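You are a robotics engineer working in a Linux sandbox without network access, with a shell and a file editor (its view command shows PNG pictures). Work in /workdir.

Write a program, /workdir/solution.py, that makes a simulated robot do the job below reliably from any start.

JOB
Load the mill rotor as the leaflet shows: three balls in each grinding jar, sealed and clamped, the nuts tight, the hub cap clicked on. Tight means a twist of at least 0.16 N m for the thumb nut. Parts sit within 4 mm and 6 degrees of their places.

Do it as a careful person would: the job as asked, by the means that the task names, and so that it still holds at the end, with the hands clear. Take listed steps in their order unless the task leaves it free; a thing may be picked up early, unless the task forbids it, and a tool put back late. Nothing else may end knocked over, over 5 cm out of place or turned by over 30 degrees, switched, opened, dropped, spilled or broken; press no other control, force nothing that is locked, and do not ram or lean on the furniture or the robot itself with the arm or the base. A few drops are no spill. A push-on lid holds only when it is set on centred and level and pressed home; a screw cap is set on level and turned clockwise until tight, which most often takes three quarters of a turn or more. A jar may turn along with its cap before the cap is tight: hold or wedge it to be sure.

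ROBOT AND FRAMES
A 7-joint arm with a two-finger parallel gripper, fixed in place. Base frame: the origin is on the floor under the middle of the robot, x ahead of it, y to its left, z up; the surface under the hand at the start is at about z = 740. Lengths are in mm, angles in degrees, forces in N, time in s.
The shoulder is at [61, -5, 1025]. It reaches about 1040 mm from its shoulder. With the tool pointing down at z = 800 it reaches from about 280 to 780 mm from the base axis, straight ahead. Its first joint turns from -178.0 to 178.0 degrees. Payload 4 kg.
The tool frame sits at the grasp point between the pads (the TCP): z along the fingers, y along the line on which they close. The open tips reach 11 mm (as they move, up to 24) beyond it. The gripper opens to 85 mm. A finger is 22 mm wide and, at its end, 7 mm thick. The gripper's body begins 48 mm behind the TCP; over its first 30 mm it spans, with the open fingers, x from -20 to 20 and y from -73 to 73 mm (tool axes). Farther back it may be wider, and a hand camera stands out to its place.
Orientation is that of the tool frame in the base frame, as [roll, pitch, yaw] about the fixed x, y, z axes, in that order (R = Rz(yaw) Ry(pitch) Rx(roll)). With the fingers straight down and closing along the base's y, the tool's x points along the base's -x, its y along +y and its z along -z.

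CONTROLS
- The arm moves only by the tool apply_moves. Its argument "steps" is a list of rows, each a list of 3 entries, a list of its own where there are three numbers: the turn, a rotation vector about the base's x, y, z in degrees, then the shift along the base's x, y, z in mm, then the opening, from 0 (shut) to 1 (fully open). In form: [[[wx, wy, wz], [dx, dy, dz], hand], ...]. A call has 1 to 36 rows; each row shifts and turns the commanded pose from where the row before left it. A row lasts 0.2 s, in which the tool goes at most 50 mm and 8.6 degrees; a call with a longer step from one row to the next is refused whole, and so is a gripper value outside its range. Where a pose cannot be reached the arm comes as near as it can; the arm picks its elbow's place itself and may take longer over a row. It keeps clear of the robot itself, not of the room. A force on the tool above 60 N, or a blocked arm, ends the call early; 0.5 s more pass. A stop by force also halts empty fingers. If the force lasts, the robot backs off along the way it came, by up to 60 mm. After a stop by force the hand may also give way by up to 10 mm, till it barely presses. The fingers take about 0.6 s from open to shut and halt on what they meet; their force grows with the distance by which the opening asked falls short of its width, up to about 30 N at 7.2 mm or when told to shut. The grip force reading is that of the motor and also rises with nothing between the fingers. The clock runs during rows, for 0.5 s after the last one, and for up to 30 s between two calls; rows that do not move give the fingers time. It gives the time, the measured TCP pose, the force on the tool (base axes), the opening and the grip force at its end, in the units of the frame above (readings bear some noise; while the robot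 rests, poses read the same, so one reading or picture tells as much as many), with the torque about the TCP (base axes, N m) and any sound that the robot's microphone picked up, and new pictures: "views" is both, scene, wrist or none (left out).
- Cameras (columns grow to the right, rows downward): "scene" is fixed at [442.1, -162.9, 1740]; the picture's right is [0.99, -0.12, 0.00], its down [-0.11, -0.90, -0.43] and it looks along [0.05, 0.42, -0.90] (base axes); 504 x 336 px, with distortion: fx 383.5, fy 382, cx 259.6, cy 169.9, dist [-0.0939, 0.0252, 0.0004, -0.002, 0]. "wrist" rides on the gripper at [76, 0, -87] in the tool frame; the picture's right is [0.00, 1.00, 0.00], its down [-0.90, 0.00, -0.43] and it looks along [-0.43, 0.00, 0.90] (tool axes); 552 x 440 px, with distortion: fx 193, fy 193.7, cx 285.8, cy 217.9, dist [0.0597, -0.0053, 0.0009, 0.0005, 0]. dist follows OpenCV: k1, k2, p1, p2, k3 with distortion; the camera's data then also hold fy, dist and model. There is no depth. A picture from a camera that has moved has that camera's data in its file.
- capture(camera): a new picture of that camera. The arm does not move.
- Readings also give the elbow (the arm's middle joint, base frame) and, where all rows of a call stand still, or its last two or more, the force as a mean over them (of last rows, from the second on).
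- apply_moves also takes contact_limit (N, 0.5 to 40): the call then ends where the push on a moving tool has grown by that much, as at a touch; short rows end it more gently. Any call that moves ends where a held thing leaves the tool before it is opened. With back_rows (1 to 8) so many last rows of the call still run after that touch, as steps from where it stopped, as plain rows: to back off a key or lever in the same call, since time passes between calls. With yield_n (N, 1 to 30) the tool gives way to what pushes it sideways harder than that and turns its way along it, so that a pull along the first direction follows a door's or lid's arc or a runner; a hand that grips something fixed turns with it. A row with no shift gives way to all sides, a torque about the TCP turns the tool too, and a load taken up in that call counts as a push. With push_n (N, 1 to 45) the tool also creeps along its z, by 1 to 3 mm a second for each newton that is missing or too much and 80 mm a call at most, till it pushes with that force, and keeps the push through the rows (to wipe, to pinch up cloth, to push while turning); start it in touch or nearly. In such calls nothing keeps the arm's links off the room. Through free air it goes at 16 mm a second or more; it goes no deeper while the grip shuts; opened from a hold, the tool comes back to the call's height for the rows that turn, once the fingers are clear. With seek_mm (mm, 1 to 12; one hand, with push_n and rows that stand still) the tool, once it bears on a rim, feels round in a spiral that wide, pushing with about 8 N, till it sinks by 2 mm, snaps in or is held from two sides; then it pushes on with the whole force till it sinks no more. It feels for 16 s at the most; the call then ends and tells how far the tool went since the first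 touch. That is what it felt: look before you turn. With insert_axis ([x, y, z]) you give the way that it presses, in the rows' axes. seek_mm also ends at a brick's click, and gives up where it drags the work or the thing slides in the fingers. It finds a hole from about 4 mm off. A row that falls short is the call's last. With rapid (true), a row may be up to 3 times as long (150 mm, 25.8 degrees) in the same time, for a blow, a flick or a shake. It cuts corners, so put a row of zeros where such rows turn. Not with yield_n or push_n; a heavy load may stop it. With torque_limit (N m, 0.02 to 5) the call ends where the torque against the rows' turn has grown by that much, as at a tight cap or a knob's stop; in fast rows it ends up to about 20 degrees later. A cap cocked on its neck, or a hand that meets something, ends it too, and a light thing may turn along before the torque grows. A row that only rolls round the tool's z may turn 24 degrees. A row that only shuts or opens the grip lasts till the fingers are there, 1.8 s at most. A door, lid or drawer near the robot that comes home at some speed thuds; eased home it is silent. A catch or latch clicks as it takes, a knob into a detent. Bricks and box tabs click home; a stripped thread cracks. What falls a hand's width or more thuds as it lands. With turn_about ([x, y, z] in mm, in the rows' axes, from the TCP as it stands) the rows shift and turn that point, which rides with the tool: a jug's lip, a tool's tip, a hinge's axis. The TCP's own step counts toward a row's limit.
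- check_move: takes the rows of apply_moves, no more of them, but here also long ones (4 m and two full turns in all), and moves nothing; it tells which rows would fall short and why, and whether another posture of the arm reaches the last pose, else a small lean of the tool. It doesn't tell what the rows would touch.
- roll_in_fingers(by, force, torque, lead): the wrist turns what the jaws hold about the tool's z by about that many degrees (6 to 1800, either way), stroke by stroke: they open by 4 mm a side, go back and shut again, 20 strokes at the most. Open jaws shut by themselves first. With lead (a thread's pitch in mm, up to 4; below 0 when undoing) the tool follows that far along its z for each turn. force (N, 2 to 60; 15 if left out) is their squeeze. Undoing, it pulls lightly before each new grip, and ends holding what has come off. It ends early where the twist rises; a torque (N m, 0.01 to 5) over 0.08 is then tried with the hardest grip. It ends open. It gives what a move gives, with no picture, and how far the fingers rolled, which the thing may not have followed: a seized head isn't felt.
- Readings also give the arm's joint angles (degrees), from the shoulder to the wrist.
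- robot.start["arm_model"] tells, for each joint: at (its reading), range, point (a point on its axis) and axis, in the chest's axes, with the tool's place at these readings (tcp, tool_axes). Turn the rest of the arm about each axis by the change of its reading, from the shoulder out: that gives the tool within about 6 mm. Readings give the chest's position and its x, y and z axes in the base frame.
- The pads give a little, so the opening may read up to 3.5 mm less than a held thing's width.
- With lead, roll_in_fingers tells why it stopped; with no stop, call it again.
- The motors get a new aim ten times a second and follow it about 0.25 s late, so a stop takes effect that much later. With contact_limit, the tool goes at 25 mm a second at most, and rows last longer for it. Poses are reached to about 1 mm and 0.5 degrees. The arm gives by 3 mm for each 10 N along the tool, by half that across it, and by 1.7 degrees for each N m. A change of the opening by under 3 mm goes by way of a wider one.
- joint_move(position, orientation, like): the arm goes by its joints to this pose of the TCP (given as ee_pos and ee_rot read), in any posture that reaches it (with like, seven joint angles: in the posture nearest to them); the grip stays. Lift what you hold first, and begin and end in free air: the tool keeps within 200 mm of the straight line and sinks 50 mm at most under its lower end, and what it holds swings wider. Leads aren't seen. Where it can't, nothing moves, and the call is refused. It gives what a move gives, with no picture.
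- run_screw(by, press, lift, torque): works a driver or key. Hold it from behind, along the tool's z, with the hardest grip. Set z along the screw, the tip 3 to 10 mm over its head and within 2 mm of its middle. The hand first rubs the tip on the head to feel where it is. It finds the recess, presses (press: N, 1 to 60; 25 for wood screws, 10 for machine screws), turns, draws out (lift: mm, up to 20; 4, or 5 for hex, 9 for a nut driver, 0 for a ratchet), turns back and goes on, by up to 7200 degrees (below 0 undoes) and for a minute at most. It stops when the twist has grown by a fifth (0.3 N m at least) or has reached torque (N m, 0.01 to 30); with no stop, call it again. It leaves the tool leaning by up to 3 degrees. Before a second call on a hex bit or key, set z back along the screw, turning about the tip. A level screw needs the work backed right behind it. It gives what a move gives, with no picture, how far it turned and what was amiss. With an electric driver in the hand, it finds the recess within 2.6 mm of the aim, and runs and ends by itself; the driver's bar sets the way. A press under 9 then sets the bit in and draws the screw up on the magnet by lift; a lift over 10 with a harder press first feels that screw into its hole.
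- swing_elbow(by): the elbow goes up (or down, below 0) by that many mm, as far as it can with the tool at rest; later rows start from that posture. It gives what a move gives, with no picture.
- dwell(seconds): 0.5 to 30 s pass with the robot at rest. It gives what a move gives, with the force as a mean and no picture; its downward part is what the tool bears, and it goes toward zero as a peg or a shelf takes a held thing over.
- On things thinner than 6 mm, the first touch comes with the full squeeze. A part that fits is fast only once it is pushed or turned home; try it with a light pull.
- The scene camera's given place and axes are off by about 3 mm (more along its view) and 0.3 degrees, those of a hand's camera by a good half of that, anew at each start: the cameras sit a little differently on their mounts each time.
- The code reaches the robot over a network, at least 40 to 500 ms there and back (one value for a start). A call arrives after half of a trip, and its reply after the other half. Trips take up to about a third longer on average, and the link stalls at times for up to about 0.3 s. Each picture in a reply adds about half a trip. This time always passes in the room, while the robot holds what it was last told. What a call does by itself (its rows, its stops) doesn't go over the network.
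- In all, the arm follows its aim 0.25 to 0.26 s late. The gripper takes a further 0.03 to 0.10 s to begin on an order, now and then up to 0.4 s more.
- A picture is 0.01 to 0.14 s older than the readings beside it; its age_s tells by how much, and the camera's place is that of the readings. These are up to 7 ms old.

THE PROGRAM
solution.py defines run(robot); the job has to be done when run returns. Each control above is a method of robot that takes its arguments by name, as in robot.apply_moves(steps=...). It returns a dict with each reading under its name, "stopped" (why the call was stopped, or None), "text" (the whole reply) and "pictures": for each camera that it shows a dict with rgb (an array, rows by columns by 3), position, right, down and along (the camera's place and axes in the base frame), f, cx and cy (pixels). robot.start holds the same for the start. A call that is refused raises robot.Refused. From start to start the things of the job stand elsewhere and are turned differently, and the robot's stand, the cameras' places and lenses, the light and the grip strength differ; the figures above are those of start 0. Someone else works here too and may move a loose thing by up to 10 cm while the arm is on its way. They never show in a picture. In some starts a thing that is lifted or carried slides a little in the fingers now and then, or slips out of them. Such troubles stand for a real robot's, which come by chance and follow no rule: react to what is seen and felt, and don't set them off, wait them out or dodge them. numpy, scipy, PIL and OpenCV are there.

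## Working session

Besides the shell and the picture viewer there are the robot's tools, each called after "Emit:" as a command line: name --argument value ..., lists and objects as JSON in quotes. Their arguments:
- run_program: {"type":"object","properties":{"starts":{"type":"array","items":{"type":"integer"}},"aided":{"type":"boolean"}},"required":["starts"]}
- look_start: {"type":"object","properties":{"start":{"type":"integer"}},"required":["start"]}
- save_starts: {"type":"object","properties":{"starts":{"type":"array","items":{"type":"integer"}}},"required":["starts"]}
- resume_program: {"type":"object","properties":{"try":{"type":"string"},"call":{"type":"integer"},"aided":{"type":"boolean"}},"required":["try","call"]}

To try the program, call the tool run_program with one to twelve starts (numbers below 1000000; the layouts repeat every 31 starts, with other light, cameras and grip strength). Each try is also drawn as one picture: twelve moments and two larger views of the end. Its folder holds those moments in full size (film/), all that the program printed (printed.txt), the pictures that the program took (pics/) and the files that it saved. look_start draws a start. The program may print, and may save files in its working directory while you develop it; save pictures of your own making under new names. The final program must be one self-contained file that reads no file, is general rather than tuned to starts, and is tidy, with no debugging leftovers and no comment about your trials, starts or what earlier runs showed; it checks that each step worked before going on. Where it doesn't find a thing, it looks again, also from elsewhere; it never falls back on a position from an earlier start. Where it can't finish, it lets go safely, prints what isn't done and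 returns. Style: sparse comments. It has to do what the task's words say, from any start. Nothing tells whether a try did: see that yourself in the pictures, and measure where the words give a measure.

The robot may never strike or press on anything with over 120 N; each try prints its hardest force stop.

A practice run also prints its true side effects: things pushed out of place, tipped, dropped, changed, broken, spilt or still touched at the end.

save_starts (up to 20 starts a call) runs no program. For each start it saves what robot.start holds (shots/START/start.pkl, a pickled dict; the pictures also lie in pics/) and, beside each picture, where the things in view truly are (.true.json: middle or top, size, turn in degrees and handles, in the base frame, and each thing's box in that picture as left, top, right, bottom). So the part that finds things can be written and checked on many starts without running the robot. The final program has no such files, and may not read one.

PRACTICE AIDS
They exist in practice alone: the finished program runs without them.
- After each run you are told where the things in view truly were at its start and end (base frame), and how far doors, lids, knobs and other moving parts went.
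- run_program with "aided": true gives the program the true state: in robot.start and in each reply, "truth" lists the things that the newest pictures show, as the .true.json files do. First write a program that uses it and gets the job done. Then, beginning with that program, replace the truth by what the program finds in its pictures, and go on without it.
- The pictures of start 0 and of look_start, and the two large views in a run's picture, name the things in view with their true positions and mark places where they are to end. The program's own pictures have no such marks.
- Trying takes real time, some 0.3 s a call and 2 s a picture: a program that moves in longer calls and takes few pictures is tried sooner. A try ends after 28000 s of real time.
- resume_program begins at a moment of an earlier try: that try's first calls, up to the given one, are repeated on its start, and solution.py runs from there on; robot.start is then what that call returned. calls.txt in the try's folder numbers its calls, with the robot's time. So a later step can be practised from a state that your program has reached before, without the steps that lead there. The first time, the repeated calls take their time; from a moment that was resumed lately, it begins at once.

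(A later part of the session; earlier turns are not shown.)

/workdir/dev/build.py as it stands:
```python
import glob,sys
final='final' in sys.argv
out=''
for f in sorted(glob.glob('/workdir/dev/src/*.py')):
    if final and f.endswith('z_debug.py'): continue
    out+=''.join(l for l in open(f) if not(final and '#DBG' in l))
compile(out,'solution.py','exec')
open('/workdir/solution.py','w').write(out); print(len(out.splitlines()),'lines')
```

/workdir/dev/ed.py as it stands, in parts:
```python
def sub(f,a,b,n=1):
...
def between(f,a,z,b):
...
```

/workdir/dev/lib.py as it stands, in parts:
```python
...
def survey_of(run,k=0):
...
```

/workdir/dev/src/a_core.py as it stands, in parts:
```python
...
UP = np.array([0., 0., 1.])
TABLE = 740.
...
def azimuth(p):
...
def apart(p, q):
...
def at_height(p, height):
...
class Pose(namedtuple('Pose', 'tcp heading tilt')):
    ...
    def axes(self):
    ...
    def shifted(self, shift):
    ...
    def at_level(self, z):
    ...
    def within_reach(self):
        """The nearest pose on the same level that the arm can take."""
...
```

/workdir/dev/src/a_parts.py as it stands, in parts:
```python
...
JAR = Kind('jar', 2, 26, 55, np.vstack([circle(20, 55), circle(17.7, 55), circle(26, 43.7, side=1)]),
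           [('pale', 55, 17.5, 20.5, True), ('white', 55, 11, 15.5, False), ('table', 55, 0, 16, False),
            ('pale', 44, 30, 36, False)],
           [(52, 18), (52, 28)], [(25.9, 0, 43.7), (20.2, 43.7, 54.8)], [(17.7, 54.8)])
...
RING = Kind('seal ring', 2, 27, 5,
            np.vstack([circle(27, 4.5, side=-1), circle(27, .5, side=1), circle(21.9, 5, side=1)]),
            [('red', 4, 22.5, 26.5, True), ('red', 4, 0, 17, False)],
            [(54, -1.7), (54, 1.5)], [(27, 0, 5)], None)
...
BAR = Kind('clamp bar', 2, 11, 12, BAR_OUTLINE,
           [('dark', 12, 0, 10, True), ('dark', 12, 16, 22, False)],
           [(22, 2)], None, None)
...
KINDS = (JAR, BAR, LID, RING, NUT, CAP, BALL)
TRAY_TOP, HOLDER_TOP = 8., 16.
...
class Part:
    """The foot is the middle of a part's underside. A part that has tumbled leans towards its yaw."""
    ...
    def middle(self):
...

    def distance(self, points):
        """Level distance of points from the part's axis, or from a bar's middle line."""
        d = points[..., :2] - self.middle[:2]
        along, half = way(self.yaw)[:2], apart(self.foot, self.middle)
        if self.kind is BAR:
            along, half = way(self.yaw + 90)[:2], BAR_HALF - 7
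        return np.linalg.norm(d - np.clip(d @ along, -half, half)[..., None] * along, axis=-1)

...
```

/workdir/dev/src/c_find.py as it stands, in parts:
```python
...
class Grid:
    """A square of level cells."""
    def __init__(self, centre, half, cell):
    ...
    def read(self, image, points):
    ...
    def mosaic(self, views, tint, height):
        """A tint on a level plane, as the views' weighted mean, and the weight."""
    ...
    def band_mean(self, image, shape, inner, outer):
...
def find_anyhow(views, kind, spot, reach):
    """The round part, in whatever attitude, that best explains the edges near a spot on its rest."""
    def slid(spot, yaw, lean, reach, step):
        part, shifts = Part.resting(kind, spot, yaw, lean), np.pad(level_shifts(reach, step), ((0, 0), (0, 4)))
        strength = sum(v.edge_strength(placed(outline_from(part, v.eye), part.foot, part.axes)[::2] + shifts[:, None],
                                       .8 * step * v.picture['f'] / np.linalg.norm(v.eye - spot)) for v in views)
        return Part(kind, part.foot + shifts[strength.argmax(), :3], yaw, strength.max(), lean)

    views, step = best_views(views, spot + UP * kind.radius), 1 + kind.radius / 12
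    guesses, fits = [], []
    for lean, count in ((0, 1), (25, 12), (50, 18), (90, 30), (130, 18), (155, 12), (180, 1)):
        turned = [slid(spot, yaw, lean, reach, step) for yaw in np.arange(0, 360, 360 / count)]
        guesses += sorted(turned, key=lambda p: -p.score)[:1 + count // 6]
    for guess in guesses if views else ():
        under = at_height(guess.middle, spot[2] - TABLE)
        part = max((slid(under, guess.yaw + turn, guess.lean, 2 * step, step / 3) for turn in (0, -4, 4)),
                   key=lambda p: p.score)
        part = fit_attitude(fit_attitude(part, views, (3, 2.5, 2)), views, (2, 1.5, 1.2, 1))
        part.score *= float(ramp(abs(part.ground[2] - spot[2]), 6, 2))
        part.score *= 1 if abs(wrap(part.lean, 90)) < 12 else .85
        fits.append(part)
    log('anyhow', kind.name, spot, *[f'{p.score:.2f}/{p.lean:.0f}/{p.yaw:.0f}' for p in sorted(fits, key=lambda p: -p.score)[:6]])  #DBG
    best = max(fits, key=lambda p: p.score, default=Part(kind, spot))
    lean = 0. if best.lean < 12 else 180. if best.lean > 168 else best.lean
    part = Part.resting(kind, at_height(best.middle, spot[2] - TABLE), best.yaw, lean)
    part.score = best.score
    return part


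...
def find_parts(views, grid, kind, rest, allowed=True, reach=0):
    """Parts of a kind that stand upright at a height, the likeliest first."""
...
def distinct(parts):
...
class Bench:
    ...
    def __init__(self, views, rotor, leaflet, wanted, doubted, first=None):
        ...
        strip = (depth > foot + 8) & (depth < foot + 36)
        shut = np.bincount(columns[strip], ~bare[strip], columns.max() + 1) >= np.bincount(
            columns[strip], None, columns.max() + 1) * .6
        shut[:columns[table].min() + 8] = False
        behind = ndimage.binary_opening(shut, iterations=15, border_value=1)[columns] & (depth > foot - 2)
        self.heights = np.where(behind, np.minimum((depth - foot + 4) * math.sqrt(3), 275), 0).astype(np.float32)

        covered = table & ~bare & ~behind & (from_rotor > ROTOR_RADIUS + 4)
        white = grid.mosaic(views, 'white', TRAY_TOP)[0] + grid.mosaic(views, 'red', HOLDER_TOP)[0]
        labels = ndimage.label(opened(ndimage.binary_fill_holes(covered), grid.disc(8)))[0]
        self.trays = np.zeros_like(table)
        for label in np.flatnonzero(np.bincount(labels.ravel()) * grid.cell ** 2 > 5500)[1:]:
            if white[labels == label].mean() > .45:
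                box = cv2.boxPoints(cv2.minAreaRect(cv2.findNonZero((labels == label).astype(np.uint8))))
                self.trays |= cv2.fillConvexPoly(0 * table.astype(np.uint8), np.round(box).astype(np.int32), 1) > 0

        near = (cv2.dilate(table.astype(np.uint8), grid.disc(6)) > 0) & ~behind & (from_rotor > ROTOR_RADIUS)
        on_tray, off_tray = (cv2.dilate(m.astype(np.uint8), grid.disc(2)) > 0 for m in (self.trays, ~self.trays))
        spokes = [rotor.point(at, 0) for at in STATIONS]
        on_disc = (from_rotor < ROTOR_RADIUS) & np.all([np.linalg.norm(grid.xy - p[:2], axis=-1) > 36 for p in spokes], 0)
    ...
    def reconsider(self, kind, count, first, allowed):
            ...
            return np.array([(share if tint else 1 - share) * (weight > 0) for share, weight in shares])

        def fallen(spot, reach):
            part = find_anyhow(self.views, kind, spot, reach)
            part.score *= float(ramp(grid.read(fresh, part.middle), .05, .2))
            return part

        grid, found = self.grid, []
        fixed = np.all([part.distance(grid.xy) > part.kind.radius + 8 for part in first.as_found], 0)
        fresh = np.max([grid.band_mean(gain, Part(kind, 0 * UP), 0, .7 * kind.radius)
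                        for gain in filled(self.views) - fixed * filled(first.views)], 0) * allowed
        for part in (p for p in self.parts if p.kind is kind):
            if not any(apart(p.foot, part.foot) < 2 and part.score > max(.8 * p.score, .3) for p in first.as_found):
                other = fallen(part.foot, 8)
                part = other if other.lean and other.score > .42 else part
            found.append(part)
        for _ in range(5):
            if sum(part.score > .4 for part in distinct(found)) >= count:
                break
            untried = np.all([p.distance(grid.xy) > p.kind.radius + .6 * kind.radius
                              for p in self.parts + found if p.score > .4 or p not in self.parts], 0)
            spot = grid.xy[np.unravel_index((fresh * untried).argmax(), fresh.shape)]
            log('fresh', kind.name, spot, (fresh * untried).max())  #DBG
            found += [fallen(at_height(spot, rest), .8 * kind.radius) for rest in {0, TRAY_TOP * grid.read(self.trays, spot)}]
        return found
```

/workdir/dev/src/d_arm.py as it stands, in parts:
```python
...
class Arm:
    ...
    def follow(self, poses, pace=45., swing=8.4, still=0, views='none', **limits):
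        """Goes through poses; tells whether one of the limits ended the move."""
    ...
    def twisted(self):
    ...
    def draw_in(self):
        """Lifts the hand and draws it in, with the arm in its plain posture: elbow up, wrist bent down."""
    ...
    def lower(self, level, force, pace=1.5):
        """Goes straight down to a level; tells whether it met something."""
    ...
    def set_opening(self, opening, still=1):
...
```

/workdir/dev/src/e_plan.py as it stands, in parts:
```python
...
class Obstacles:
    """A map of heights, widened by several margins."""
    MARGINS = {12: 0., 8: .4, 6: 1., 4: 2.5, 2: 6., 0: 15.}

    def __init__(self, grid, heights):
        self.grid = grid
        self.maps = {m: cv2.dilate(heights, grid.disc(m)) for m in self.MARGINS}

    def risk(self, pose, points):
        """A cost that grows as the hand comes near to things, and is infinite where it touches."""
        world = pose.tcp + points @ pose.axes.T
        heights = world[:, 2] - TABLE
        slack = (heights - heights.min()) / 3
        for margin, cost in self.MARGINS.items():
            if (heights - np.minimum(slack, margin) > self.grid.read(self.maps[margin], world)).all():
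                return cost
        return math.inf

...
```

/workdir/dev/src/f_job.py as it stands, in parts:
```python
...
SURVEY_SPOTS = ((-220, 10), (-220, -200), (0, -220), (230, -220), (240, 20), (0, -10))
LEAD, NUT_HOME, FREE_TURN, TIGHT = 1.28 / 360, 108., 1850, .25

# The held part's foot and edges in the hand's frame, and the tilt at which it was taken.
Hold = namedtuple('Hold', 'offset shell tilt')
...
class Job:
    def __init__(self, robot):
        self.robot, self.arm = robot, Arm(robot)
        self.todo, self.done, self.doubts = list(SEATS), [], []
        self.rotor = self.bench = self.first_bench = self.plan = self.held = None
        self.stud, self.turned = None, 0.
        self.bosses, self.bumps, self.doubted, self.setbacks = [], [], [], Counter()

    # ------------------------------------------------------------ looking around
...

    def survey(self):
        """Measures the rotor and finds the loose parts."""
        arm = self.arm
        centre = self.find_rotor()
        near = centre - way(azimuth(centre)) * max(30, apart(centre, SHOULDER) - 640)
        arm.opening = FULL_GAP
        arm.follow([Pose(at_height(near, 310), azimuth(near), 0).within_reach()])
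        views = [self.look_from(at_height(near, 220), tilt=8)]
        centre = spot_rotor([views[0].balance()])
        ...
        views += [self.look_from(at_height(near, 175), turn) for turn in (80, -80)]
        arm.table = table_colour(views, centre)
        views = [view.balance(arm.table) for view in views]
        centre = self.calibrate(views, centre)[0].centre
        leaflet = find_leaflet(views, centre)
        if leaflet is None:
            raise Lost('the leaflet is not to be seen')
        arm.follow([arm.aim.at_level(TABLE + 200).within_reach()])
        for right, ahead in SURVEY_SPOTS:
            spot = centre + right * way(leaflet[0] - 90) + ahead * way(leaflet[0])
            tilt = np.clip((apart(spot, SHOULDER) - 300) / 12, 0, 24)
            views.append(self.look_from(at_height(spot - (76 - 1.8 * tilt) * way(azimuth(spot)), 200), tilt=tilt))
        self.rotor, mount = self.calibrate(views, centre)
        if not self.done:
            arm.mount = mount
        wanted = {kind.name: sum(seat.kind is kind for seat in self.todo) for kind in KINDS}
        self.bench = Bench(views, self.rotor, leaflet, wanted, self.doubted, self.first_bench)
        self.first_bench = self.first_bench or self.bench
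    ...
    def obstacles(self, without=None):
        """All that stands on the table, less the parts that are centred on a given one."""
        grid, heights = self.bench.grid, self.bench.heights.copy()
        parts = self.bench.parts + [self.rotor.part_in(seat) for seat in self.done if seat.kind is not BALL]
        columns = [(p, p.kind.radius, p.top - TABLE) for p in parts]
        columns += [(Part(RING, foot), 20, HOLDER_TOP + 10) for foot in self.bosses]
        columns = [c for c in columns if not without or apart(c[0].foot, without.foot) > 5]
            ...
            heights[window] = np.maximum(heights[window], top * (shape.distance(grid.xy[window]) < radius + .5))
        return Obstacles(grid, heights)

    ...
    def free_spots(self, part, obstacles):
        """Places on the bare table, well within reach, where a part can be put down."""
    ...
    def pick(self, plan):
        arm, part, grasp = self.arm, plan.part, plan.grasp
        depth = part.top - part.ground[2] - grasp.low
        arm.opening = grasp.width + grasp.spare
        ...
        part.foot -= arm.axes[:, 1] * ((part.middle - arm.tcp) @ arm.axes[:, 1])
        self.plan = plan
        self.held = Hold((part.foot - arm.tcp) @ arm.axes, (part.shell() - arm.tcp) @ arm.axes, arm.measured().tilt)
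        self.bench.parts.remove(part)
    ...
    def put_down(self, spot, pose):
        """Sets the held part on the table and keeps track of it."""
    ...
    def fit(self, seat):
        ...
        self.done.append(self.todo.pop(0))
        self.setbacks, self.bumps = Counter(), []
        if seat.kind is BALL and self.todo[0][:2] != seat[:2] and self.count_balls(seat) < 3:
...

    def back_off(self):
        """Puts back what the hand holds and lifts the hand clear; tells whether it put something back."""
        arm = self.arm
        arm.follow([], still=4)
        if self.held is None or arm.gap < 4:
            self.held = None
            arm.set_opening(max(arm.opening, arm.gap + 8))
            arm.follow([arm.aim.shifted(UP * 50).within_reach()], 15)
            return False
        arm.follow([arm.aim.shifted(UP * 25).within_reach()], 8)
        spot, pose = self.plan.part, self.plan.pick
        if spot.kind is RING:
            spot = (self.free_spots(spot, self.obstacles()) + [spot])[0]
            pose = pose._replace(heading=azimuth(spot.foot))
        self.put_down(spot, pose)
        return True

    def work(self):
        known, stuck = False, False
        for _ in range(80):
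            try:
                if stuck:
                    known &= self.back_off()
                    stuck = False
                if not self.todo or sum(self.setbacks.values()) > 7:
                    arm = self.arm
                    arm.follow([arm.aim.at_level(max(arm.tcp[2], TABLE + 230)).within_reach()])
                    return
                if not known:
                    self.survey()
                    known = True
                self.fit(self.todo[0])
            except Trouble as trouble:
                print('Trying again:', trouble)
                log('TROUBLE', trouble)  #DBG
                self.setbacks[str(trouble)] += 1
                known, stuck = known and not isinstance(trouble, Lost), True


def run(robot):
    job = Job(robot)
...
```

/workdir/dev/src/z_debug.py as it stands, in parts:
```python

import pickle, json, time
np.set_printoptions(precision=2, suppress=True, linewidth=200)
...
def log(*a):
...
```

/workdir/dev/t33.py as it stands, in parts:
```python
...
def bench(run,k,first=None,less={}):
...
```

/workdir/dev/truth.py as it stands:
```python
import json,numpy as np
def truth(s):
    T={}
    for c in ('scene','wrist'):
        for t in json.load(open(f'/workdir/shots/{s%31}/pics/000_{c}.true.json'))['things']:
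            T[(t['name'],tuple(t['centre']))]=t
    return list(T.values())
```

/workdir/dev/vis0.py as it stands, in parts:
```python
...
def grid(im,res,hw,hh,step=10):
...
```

View /workdir/v/a.png

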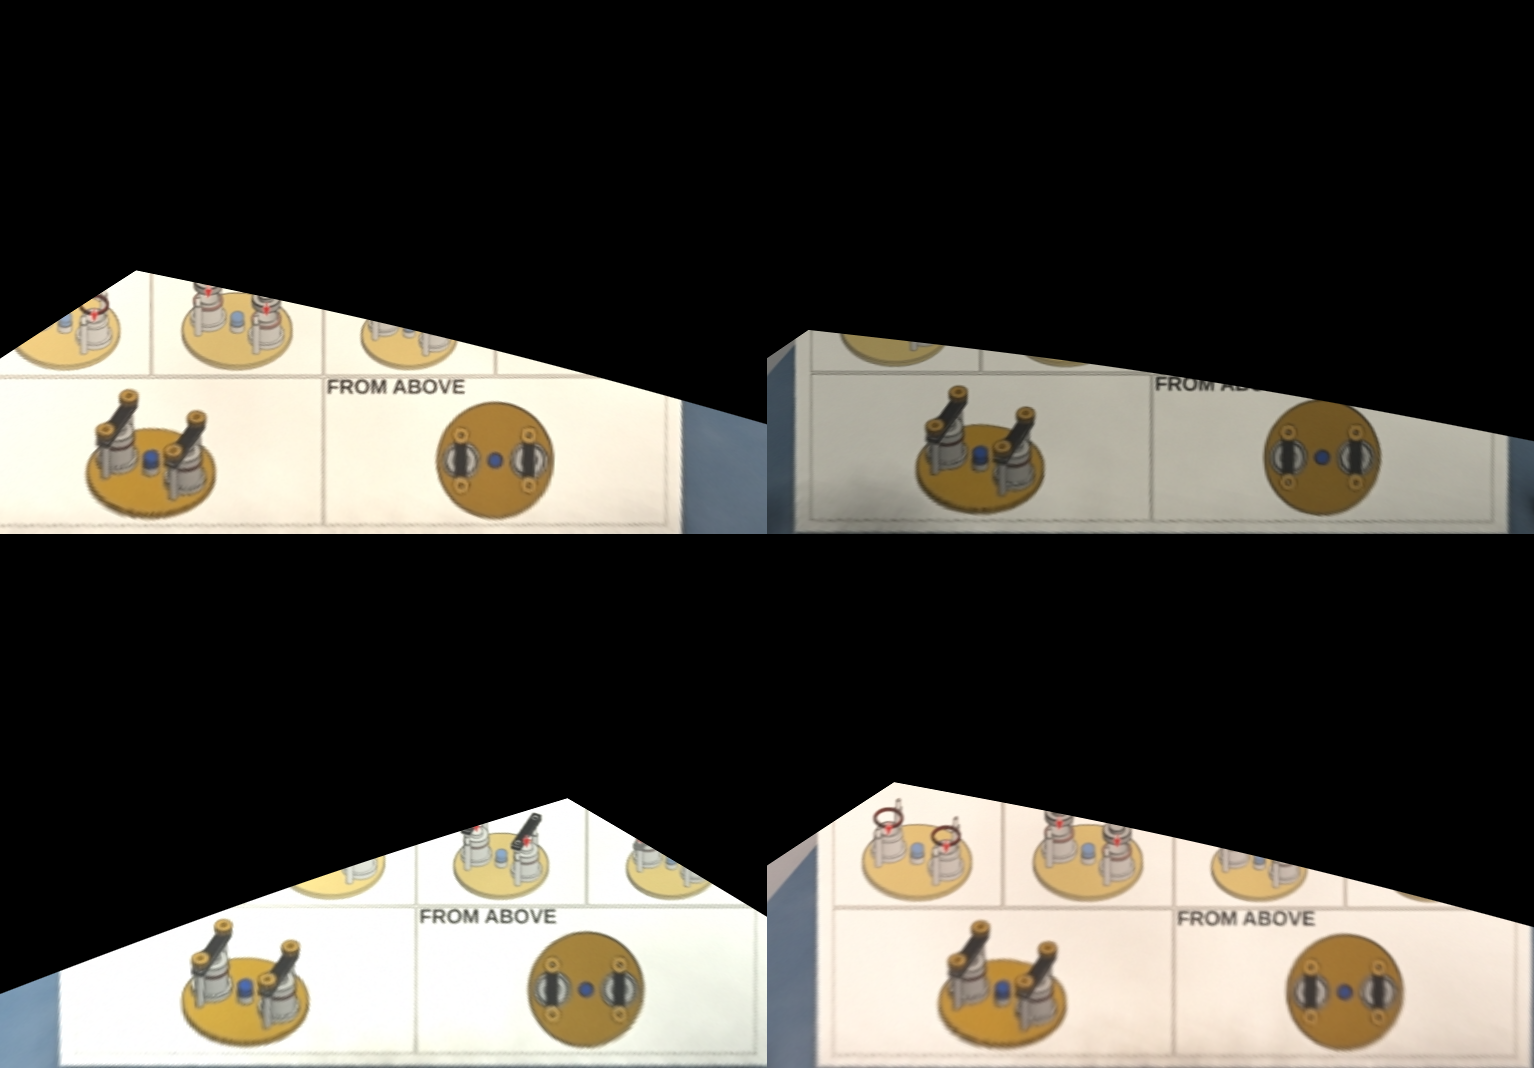

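```bash
cd /workdir/dev; cat ed.py; cat > e1.py <<'EOF'
from ed import *
sub('c_find', """        fixed = np.all([part.distance(grid.xy) > part.kind.radius + 8 for part in first.as_found], 0)
""", """        gone = [old for old in first.as_found if not any(part.is_still(old) for part in self.parts)]
        fixed = np.all([part.distance(grid.xy) > part.kind.radius + 8 for part in gone], 0)
""")
sub('c_find', """            if not any(apart(p.foot, part.foot) < 2 and part.score > max(.8 * p.score, .3) for p in first.as_found):
""", """            if not any(part.is_still(old) for old in first.as_found):
""")
sub('a_parts', """    def distance(self, points):""", """    def is_still(self, old):
        \"\"\"Whether this is a part that was found before, unchanged.\"\"\"
        return self.kind is old.kind and apart(self.foot, old.foot) < 2 and self.score > max(.8 * old.score, .3)

    def distance(self, points):""")
sub('c_find', """TRAY_TOP)


    def reconsider""", """TRAY_TOP)

    def reconsider""")
sub('f_job', """        for right, ahead in SURVEY_SPOTS:
""", """        for right, ahead in self.survey_spots():
""")
sub('f_job', """    def survey(self):""", """    def survey_spots(self):
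        \"\"\"Where to look from, to the right of the rotor and ahead of it; after setbacks, from elsewhere too.\"\"\"
        setbacks = sum(self.setbacks.values())
        others = np.array(SURVEY_SPOTS[-2::-1]) * (1.45, .6, 1.25, .75, 1.6)[(setbacks - 2) % 5]
        return SURVEY_SPOTS if setbacks < 2 else [*SURVEY_SPOTS[:-1], *others, SURVEY_SPOTS[-1]]

    def survey(self):""")
sub('f_job', "return Obstacles(grid, heights)", "return Obstacles(grid, heights, self.shunned)")
sub('f_job', """        self.bosses, self.bumps, self.doubted, self.setbacks = [], [], [], Counter()
""", """        self.bosses, self.bumps, self.shunned, self.doubted, self.setbacks = [], [], [], [], Counter()
""")
sub('f_job', "self.setbacks, self.bumps = Counter(), []", "self.setbacks, self.bumps, self.shunned = Counter(), [], []")
sub('f_job', """        arm, part, grasp = self.arm, plan.part, plan.grasp
        depth""", """        arm, part, grasp, self.plan = self.arm, plan.part, plan.grasp, plan
        depth""")
sub('f_job', """        self.plan = plan
        self.held = Hold""", """        self.held = Hold""")
sub('e_plan', '''"""A map of heights, widened by several margins."""''', '''"""A map of heights, widened by several margins, and poses that have given trouble."""''')
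sub('e_plan', """    def __init__(self, grid, heights):
        self.grid = grid
""", """    def __init__(self, grid, heights, shunned):
        self.grid, self.shunned = grid, shunned
""")
sub('e_plan', """                return cost
        return math.inf""", """                return cost + 4 * sum(apart(p.tcp, pose.tcp) < 30 and abs(p.heading - pose.heading) < 25
                                      and abs(p.tilt - pose.tilt) < 12 for p in self.shunned)
        return math.inf""")
between('f_job', "    def back_off(self):", "def run(robot):", '''    def back_off(self):
        """Puts back what the hand holds and lifts the hand clear; tells whether it put something back."""
        arm = self.arm
        arm.follow([], still=4)
        if self.held is None or arm.gap < 4:
            self.held = None
            arm.set_opening(max(arm.opening, arm.gap + 8))
            arm.follow([arm.aim.shifted(UP * 50).within_reach()], 15)
            return False
        arm.follow([arm.aim.shifted(UP * 25).within_reach()], 8)
        if arm.twisted():
            arm.draw_in()
        spot, pose = self.plan.part, self.plan.pick
        if spot.kind is RING or sum(self.setbacks.values()) > 3:
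            spot = (self.free_spots(spot, self.obstacles()) + [spot])[0]
            pose = pose if spot.kind is BAR else pose._replace(heading=azimuth(spot.foot))
        self.put_down(spot, pose)
        return True

    def leave(self):
        """Lowers what is still in the hand until it rests, lets go, and lifts the hand clear."""
        arm = self.arm
        with suppress(Trouble):
            if self.held:
                arm.lower(arm.tcp[2] + TABLE - (arm.tcp + self.held.shell @ arm.axes.T)[:, 2].min(), 4, 5)
        with suppress(Trouble):
            arm.set_opening(max(arm.opening, arm.gap + 8), still=3)
        with suppress(Trouble):
            arm.follow([arm.aim.at_level(max(arm.tcp[2] + 30, TABLE + 230)).within_reach()])

    def work(self):
        known, stuck = False, False
        while self.todo and sum(self.setbacks.values()) < MOST_SETBACKS + 2 * stuck:
            try:
                if stuck:
                    known &= self.back_off()
                    stuck = False
                elif not known:
                    self.survey()
                    known = True
                else:
                    self.fit(self.todo[0])
            except Trouble as trouble:
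                print('Trying again:', trouble)
                log('TROUBLE', trouble)  #DBG
                self.setbacks[str(trouble)] += 1
                if self.plan and (isinstance(trouble, Short) or self.setbacks[str(trouble)] > 1):
                    self.shunned += [self.plan.pick, self.plan.put]
                known, stuck = known and not isinstance(trouble, Lost), True
        self.leave()


''')
sub('f_job', "LEAD, NUT_HOME, FREE_TURN, TIGHT = 1.28 / 360, 108., 1850, .25\n", "LEAD, NUT_HOME, FREE_TURN, TIGHT = 1.28 / 360, 108., 1850, .25\nMOST_SETBACKS = 9\n")
EOF
python3 e1.py; python3 build.py
```

```text
def sub(f,a,b,n=1):
    p='/workdir/dev/src/'+f; s=open(p).read(); assert s.count(a)>=1,(f,a); assert n!=1 or s.count(a)==1,(f,a,s.count(a)); open(p,'w').write(s.replace(a,b))
def between(f,a,z,b):
    p='/workdir/dev/src/'+f; s=open(p).read(); i=s.index(a); j=s.index(z,i) if z else len(s); open(p,'w').write(s[:i]+b+s[j:])
1639 linesTraceback (most recent call last):
  File "/workdir/dev/e1.py", line 2, in <module>
    sub('c_find', """        fixed = np.all([part.distance(grid.xy) > part.kind.radius + 8 for part in first.as_found], 0)
    ~~~^^^^^^^^^^^^^^^^^^^^^^^^^^^^^^^^^^^^^^^^^^^^^^^^^^^^^^^^^^^^^^^^^^^^^^^^^^^^^^^^^^^^^^^^^^^^^^^^^^^^^^^^^^^^^^^^^^^
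    """, """        gone = [old for old in first.as_found if not any(part.is_still(old) for part in self.parts)]
    ^^^^^^^^^^^^^^^^^^^^^^^^^^^^^^^^^^^^^^^^^^^^^^^^^^^^^^^^^^^^^^^^^^^^^^^^^^^^^^^^^^^^^^^^^^^^^^^^^^^^^^^^^^^^
            fixed = np.all([part.distance(grid.xy) > part.kind.radius + 8 for part in gone], 0)
            ^^^^^^^^^^^^^^^^^^^^^^^^^^^^^^^^^^^^^^^^^^^^^^^^^^^^^^^^^^^^^^^^^^^^^^^^^^^^^^^^^^^
    """)
    ^^^^
  File "/workdir/dev/ed.py", line 2, in sub
    p='/workdir/dev/src/'+f; s=open(p).read(); assert s.count(a)>=1,(f,a); assert n!=1 or s.count(a)==1,(f,a,s.count(a)); open(p,'w').write(s.replace(a,b))
                               ~~~~^^^
FileNotFoundError: [Errno 2] No such file or directory: '/workdir/dev/src/c_find'
```

```bash
cd /workdir/dev; sed -i "s|p='/workdir/dev/src/'+f;|p='/workdir/dev/src/'+f.replace('.py','')+'.py';|" ed.py; python3 - <<'EOF'
s=open('/workdir/dev/e1.py').read()
s=s.replace("""        while self.todo and sum(self.setbacks.values()) < MOST_SETBACKS + 2 * stuck:
            try:""","""        for _ in range(MOST_STEPS):
            if not self.todo or sum(self.setbacks.values()) >= MOST_SETBACKS + 2 * stuck:
                break
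            try:""").replace('MOST_SETBACKS = 9','MOST_STEPS, MOST_SETBACKS = 150, 9')
open('/workdir/dev/e1.py','w').write(s)
EOF
python3 e1.py; python3 build.py; cat > t35.py <<'EOF'
from t33 import *
for run,k in [('025_start2',1),('025_start7',1),('025_start3',1),('025_start6',1),('025_start1',1)]:
    print('==',run); f=bench(run,0); t=time.time(); b=bench(run,k,f); print(round(time.time()-t))
    for kind in KINDS:
        if kind.bores: print(' ',kind.name,*[f'{p.score:.2f}{p.middle.round()}{round(p.lean) or ""}' for p in b.parts if p.kind is kind])
EOF
python3 t35.py | cut -c1-170
```

```text
1665 lines
== 025_start2
    fresh jar [554.15 402.8 ] 0.99999994
    anyhow jar [554.15 402.8  740.  ] 0.54/88/141 0.54/88/141 0.36/86/-42 0.33/89/-45 0.24/130/127 0.22/97/-142
    anyhow lid [357.74 223.82 748.  ] 0.60/176/-90 0.43/171/107 0.41/150/134 0.38/152/176 0.34/88/-54 0.34/91/127
    fresh lid [618.15 -69.2 ] 0.80307096
    anyhow lid [618.15 -69.2  740.  ] 0.63/91/-108 0.61/91/-108 0.61/91/-108 0.61/91/-108 0.40/89/72 0.40/99/71
    anyhow hub cap [421.94 285.31 740.  ] 0.64/93/-39 0.62/92/-38 0.62/92/-38 0.58/87/142 0.57/87/142 0.33/97/-132
25
  jar 0.67[591. 332. 768.] 0.54[553. 412. 767.]88
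  lid 0.81[520. 277. 751.] 0.63[619. -72. 766.]91
  thumb nut 0.97[650.  -8. 748.] 0.95[767. -63. 748.] 0.91[546. -56. 748.] 0.91[971.  71. 748.]
  hub cap 0.64[423. 284. 752.]93
== 025_start7
    anyhow jar [788.38 -59.04 740.  ] 0.27/93/25 0.27/92/24 0.26/175/5 0.22/161/-27 0.22/156/18 0.22/128/-60
    fresh jar [619.42 428.75] 0.86384904
    anyhow jar [619.42 428.75 740.  ] 0.34/0/-135 0.29/173/11 0.26/19/-120 0.25/30/167 0.24/90/101 0.24/98/135
    fresh jar [675.42  58.75] 0.85243
    anyhow jar [675.42  58.75 740.  ] 0.35/151/-85 0.33/151/-15 0.28/81/99 0.27/158/102 0.24/133/-22 0.22/179/113
    fresh jar [423.42 430.75] 0.5558285
    anyhow jar [423.42 430.75 740.  ] 0.24/91/51 0.21/94/47 0.18/131/6 0.16/84/-132 0.13/129/-150 0.13/84/134
    fresh jar [417.42 440.75] 0.40742978
    anyhow jar [417.42 440.75 740.  ] 0.20/130/141 0.16/160/97 0.15/127/-147 0.12/145/-161 0.10/83/122 0.09/58/19
    fresh jar [425.42 450.75] 0.3050414
    anyhow jar [425.42 450.75 740.  ] 0.16/155/-173 0.16/130/165 0.13/150/-165 0.13/105/-46 0.12/123/-178 0.11/157/82
    anyhow lid [673.38  50.11 740.  ] 0.57/178/-88 0.38/158/75 0.36/158/-70 0.33/157/-54 0.27/24/-106 0.27/137/-45
    anyhow thumb nut [663.1  11.  740. ] 0.70/1/-144 0.69/1/-140 0.68/1/169 0.67/1/-142 0.37/91/114 0.35/36/104
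    anyhow hub cap [474.43 424.18 740.  ] 0.67/86/-35 0.58/94/-34 0.58/94/-35 0.57/86/146 0.54/86/145 0.51/87/144
33
  jar 0.42[548. 396. 767.] 0.35[673.  57. 774.]151
  lid 0.68[512. 313. 751.] 0.57[673.  52. 751.]180
  thumb nut 0.86[598.  33. 748.] 0.84[622. -31. 748.] 0.79[663.  11. 748.] 0.78[690. -47. 748.]
  hub cap 0.67[477. 422. 753.]86
== 025_start3
    anyhow jar [648.04 -89.57 740.  ] 0.40/151/-22 0.39/157/-45 0.28/178/-95 0.26/50/-157 0.22/42/-159 0.21/95/21
    fresh jar [599.94 184.56] 0.99999976
    anyhow jar [599.94 184.56 740.  ] 0.49/88/-81 0.48/88/-81 0.25/93/99 0.25/100/-171 0.23/154/-104 0.22/155/-81
    fresh lid [323.94 516.56] 0.95263904
    anyhow lid [323.94 516.56 740.  ] 0.68/178/-99 0.67/178/-92 0.64/178/118 0.52/175/-53 0.31/135/159 0.28/84/134
    anyhow hub cap [301.26 447.45 740.  ] 0.71/96/-37 0.69/96/-37 0.69/95/-37 0.63/85/143 0.63/85/143 0.62/85/143
24
  jar 0.49[602. 188. 767.]88 0.48[422. 586. 768.]
  lid 0.90[390. 416. 751.] 0.68[319. 523. 751.]180
  thumb nut 0.97[516.  81. 748.] 0.97[572.  39. 748.] 0.96[467.  42. 748.] 0.95[811. 245. 748.]
  hub cap 0.71[303. 447. 753.]96
== 025_start6
    anyhow jar [413.49 336.7  740.  ] 0.29/17/20 0.28/4/20 0.26/21/35 0.25/88/91 0.24/159/-145 0.24/130/-122
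    fresh lid [526.12 422.61] 0.2525204
    anyhow lid [526.12 422.61 740.  ] 0.18/92/-96 0.18/91/-95 0.17/86/-105 0.14/41/-64 0.14/91/-74 0.13/148/-36
    fresh lid [ 864.12 -181.39] 0.16862999
    anyhow lid [ 864.12 -181.39  740.  ] 0.31/79/-152 0.27/91/46 0.27/97/33 0.23/91/46 0.22/121/17 0.21/88/-150
    fresh lid [ 892.12 -303.39] 0.13975467Traceback (most recent call last):
  File "/workdir/dev/t35.py", line 3, in <module>
    print('==',run); f=bench(run,0); t=time.time(); b=bench(run,k,f); print(round(time.time()-t))
                                                      ~~~~~^^^^^^^^^
  File "/workdir/dev/t33.py", line 5, in bench
    return Bench(V,R,find_leaflet(V[:3],R.centre),w,[],first)
  File "/workdir/dev/src/c_find.py", line 321, in __init__
    keep(kind, self.reconsider(kind, wanted[kind.name], first, near))
               ~~~~~~~~~~~~~~~^^^^^^^^^^^^^^^^^^^^^^^^^^^^^^^^^^^^^^
  File "/workdir/dev/src/c_find.py", line 361, in reconsider
    found += [fallen(at_height(spot, rest), .8 * kind.radius) for rest in {0, TRAY_TOP * grid.read(self.trays, spot)}]
              ~~~~~~^^^^^^^^^^^^^^^^^^^^^^^^^^^^^^^^^^^^^^^^^
  File "/workdir/dev/src/c_find.py", line 340, in fallen
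    part = find_anyhow(self.views, kind, spot, reach)
  File "/workdir/dev/src/c_find.py", line 116, in find_anyhow
    turned = [slid(spot, yaw, lean, reach, step) for yaw in np.arange(0, 360, 360 / count)]
              ~~~~^^^^^^^^^^^^^^^^^^^^^^^^^^^^^^
  File "/workdir/dev/src/c_find.py", line 111, in slid
    return Part(kind, part.foot + shifts[strength.argmax(), :3], yaw, strength.max(), lean)
                                         ^^^^^^^^^^^^^^^
AttributeError: 'int' object has no attribute 'argmax'
```

```bash
cd /workdir/dev; cat > e2.py <<'EOF'
from ed import *
sub('c_find', """    guesses, fits = [], []
    for lean""", """    if not views:
        return Part(kind, spot)
    guesses, fits = [], []
    for lean""")
sub('c_find', "for guess in guesses if views else ():", "for guess in guesses:")
sub('c_find', "best = max(fits, key=lambda p: p.score, default=Part(kind, spot))", "best = max(fits, key=lambda p: p.score)")
between('c_find', "        for part in (p for p in self.parts if p.kind is kind):\n            if not any(part.is_still", None, '''        for part in (p for p in self.parts if p.kind is kind):
            other = part if part in unchanged else fallen(part.foot, 8)
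            found.append(other if other.lean and other.score > .42 else part)
        for _ in range(5):
            if sum(part.score > .4 or part in unchanged for part in distinct(found)) >= count:
                break
            untried = np.all([p.distance(grid.xy) > p.kind.radius + .6 * kind.radius for p in self.parts + found
                              if p.score > .4 or p in unchanged or p not in self.parts], 0)
            spot = grid.xy[np.unravel_index((fresh * untried).argmax(), fresh.shape)]
            log('fresh', kind.name, spot, (fresh * untried).max())  #DBG
            found += [fallen(at_height(spot, rest), .8 * kind.radius)
                      for rest in {0, TRAY_TOP * grid.read(self.trays, spot)}]
        return found
''')
sub('c_find', """        gone = [old for old in first.as_found if not any(part.is_still(old) for part in self.parts)]
        fixed = np.all([part.distance(grid.xy) > part.kind.radius + 8 for part in gone], 0)
""", """        unchanged = {part: old for part, old in product(self.parts, first.as_found) if part.is_still(old)}
        fixed = np.all([old.distance(grid.xy) > old.kind.radius + 8
                        for old in first.as_found if old not in unchanged.values()], 0)
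""")
EOF
python3 e2.py; cat > t36.py <<'EOF'
from t33 import *
import lib
for run,k,p in [('025_start7',1,(622,436)),('025_start7',2,(622,436)),('025_start7',0,(548,396)),('025_start7',0,(569,477)),('025_start6',1,(413,337))]:
    V,B=survey_of(run,k); g=Grid(np.r_[p,0],60,2)
    shape=Part(JAR,(0,0,0)); out=[]
    for tint,h,i,o,w in JAR.looks:
        s,wt=g.mosaic(V,tint,h); out.append(float(g.band_mean(s,shape,i,o)[30,30]))
    f=find_parts(V,g,JAR,0,np.linalg.norm(g.xy-p,axis=-1)<12)
    print(run,k,np.array(out),[(q.foot,round(q.score,2),q.dbg) for q in f])
EOF
python3 t36.py
```

```text
025_start7 1 [ 0.92 -0.    0.37  0.26] [(array([621.79, 435.91, 740.  ]), np.float64(0.27), (np.float64(0.41), 0.42, 4))]
025_start7 2 [ 0.93 -0.    0.38  0.26] [(array([621.93, 436.  , 740.  ]), np.float64(0.27), (np.float64(0.42), 0.43, 4))]
025_start7 0 [ 0.97  0.15 -0.    0.01] [(array([548.  , 396.24, 740.  ]), np.float64(0.43), (np.float64(0.48), 0.82, 4))]
025_start7 0 [ 0.98  0.   -0.    0.01] [(array([568.82, 477.09, 740.  ]), np.float64(0.49), (np.float64(0.5), 0.97, 3))]
025_start6 1 [0.96 0.22 0.13 0.03] [(array([413.5, 336.7, 740. ]), np.float64(0.43), (np.float64(0.54), 0.65, 2))]
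```

```bash
cd /workdir/dev; cat > e3.py <<'EOF'
from ed import *
sub('f_job', """            except Trouble as trouble:
                print('Trying again:', trouble)
                log('TROUBLE', trouble)  #DBG
""", """            except (Trouble, ValueError, cv2.error) as trouble:
                print('Trying again:', trouble)
                log('TROUBLE', trouble, '' if isinstance(trouble, Trouble) else traceback.format_exc())  #DBG
""")
sub('f_job', "known and not isinstance(trouble, Lost), True", "known and type(trouble) is Trouble, True")
sub('z_debug', "import pickle, json, time", "import pickle, json, time, traceback")
EOF
python3 e3.py; python3 t35.py | grep -v "anyhow\|fresh" | cut -c1-170; python3 build.py
```

```text
== 025_start2
25
  jar 0.67[591. 332. 768.] 0.54[553. 412. 767.]88
  lid 0.81[520. 277. 751.] 0.63[619. -72. 766.]91
  thumb nut 0.97[650.  -8. 748.] 0.95[767. -63. 748.] 0.91[546. -56. 748.] 0.91[971.  71. 748.]
  hub cap 0.64[423. 284. 752.]93
== 025_start7
36
  jar 0.42[548. 396. 767.] 0.35[673.  57. 774.]151
  lid 0.68[512. 313. 751.] 0.57[673.  52. 751.]180
  thumb nut 0.86[598.  33. 748.] 0.84[622. -31. 748.] 0.79[663.  11. 748.] 0.78[690. -47. 748.]
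  hub cap 0.67[477. 422. 753.]86
== 025_start3
25
  jar 0.49[602. 188. 767.]88 0.48[422. 586. 768.]
  lid 0.90[390. 416. 751.] 0.68[319. 523. 751.]180
  thumb nut 0.97[516.  81. 748.] 0.97[572.  39. 748.] 0.96[467.  42. 748.] 0.95[811. 245. 748.]
  hub cap 0.71[303. 447. 753.]96
== 025_start6
21
  jar 0.49[535. 349. 767.] 0.43[413. 337. 767.]
  lid 0.78[480. 291. 751.] 0.38[568. 551. 751.]
  thumb nut 0.90[665. -13. 748.] 0.88[600. -48. 748.] 0.87[832.  53. 748.] 0.86[732. -40. 748.]
  hub cap 0.55[518. 448. 752.]90
== 025_start1
25
  jar 0.48[627.  63. 767.]89 0.47[553. 563. 768.]
  lid 0.86[541. 407. 751.] 0.72[445. 441. 751.]
  thumb nut 0.96[736. 109. 748.] 0.88[768. 152. 748.] 0.87[681.  61. 748.] 0.42[1180. -160.  748.]
  hub cap 0.58[688.  18. 749.]
1667 lines
```

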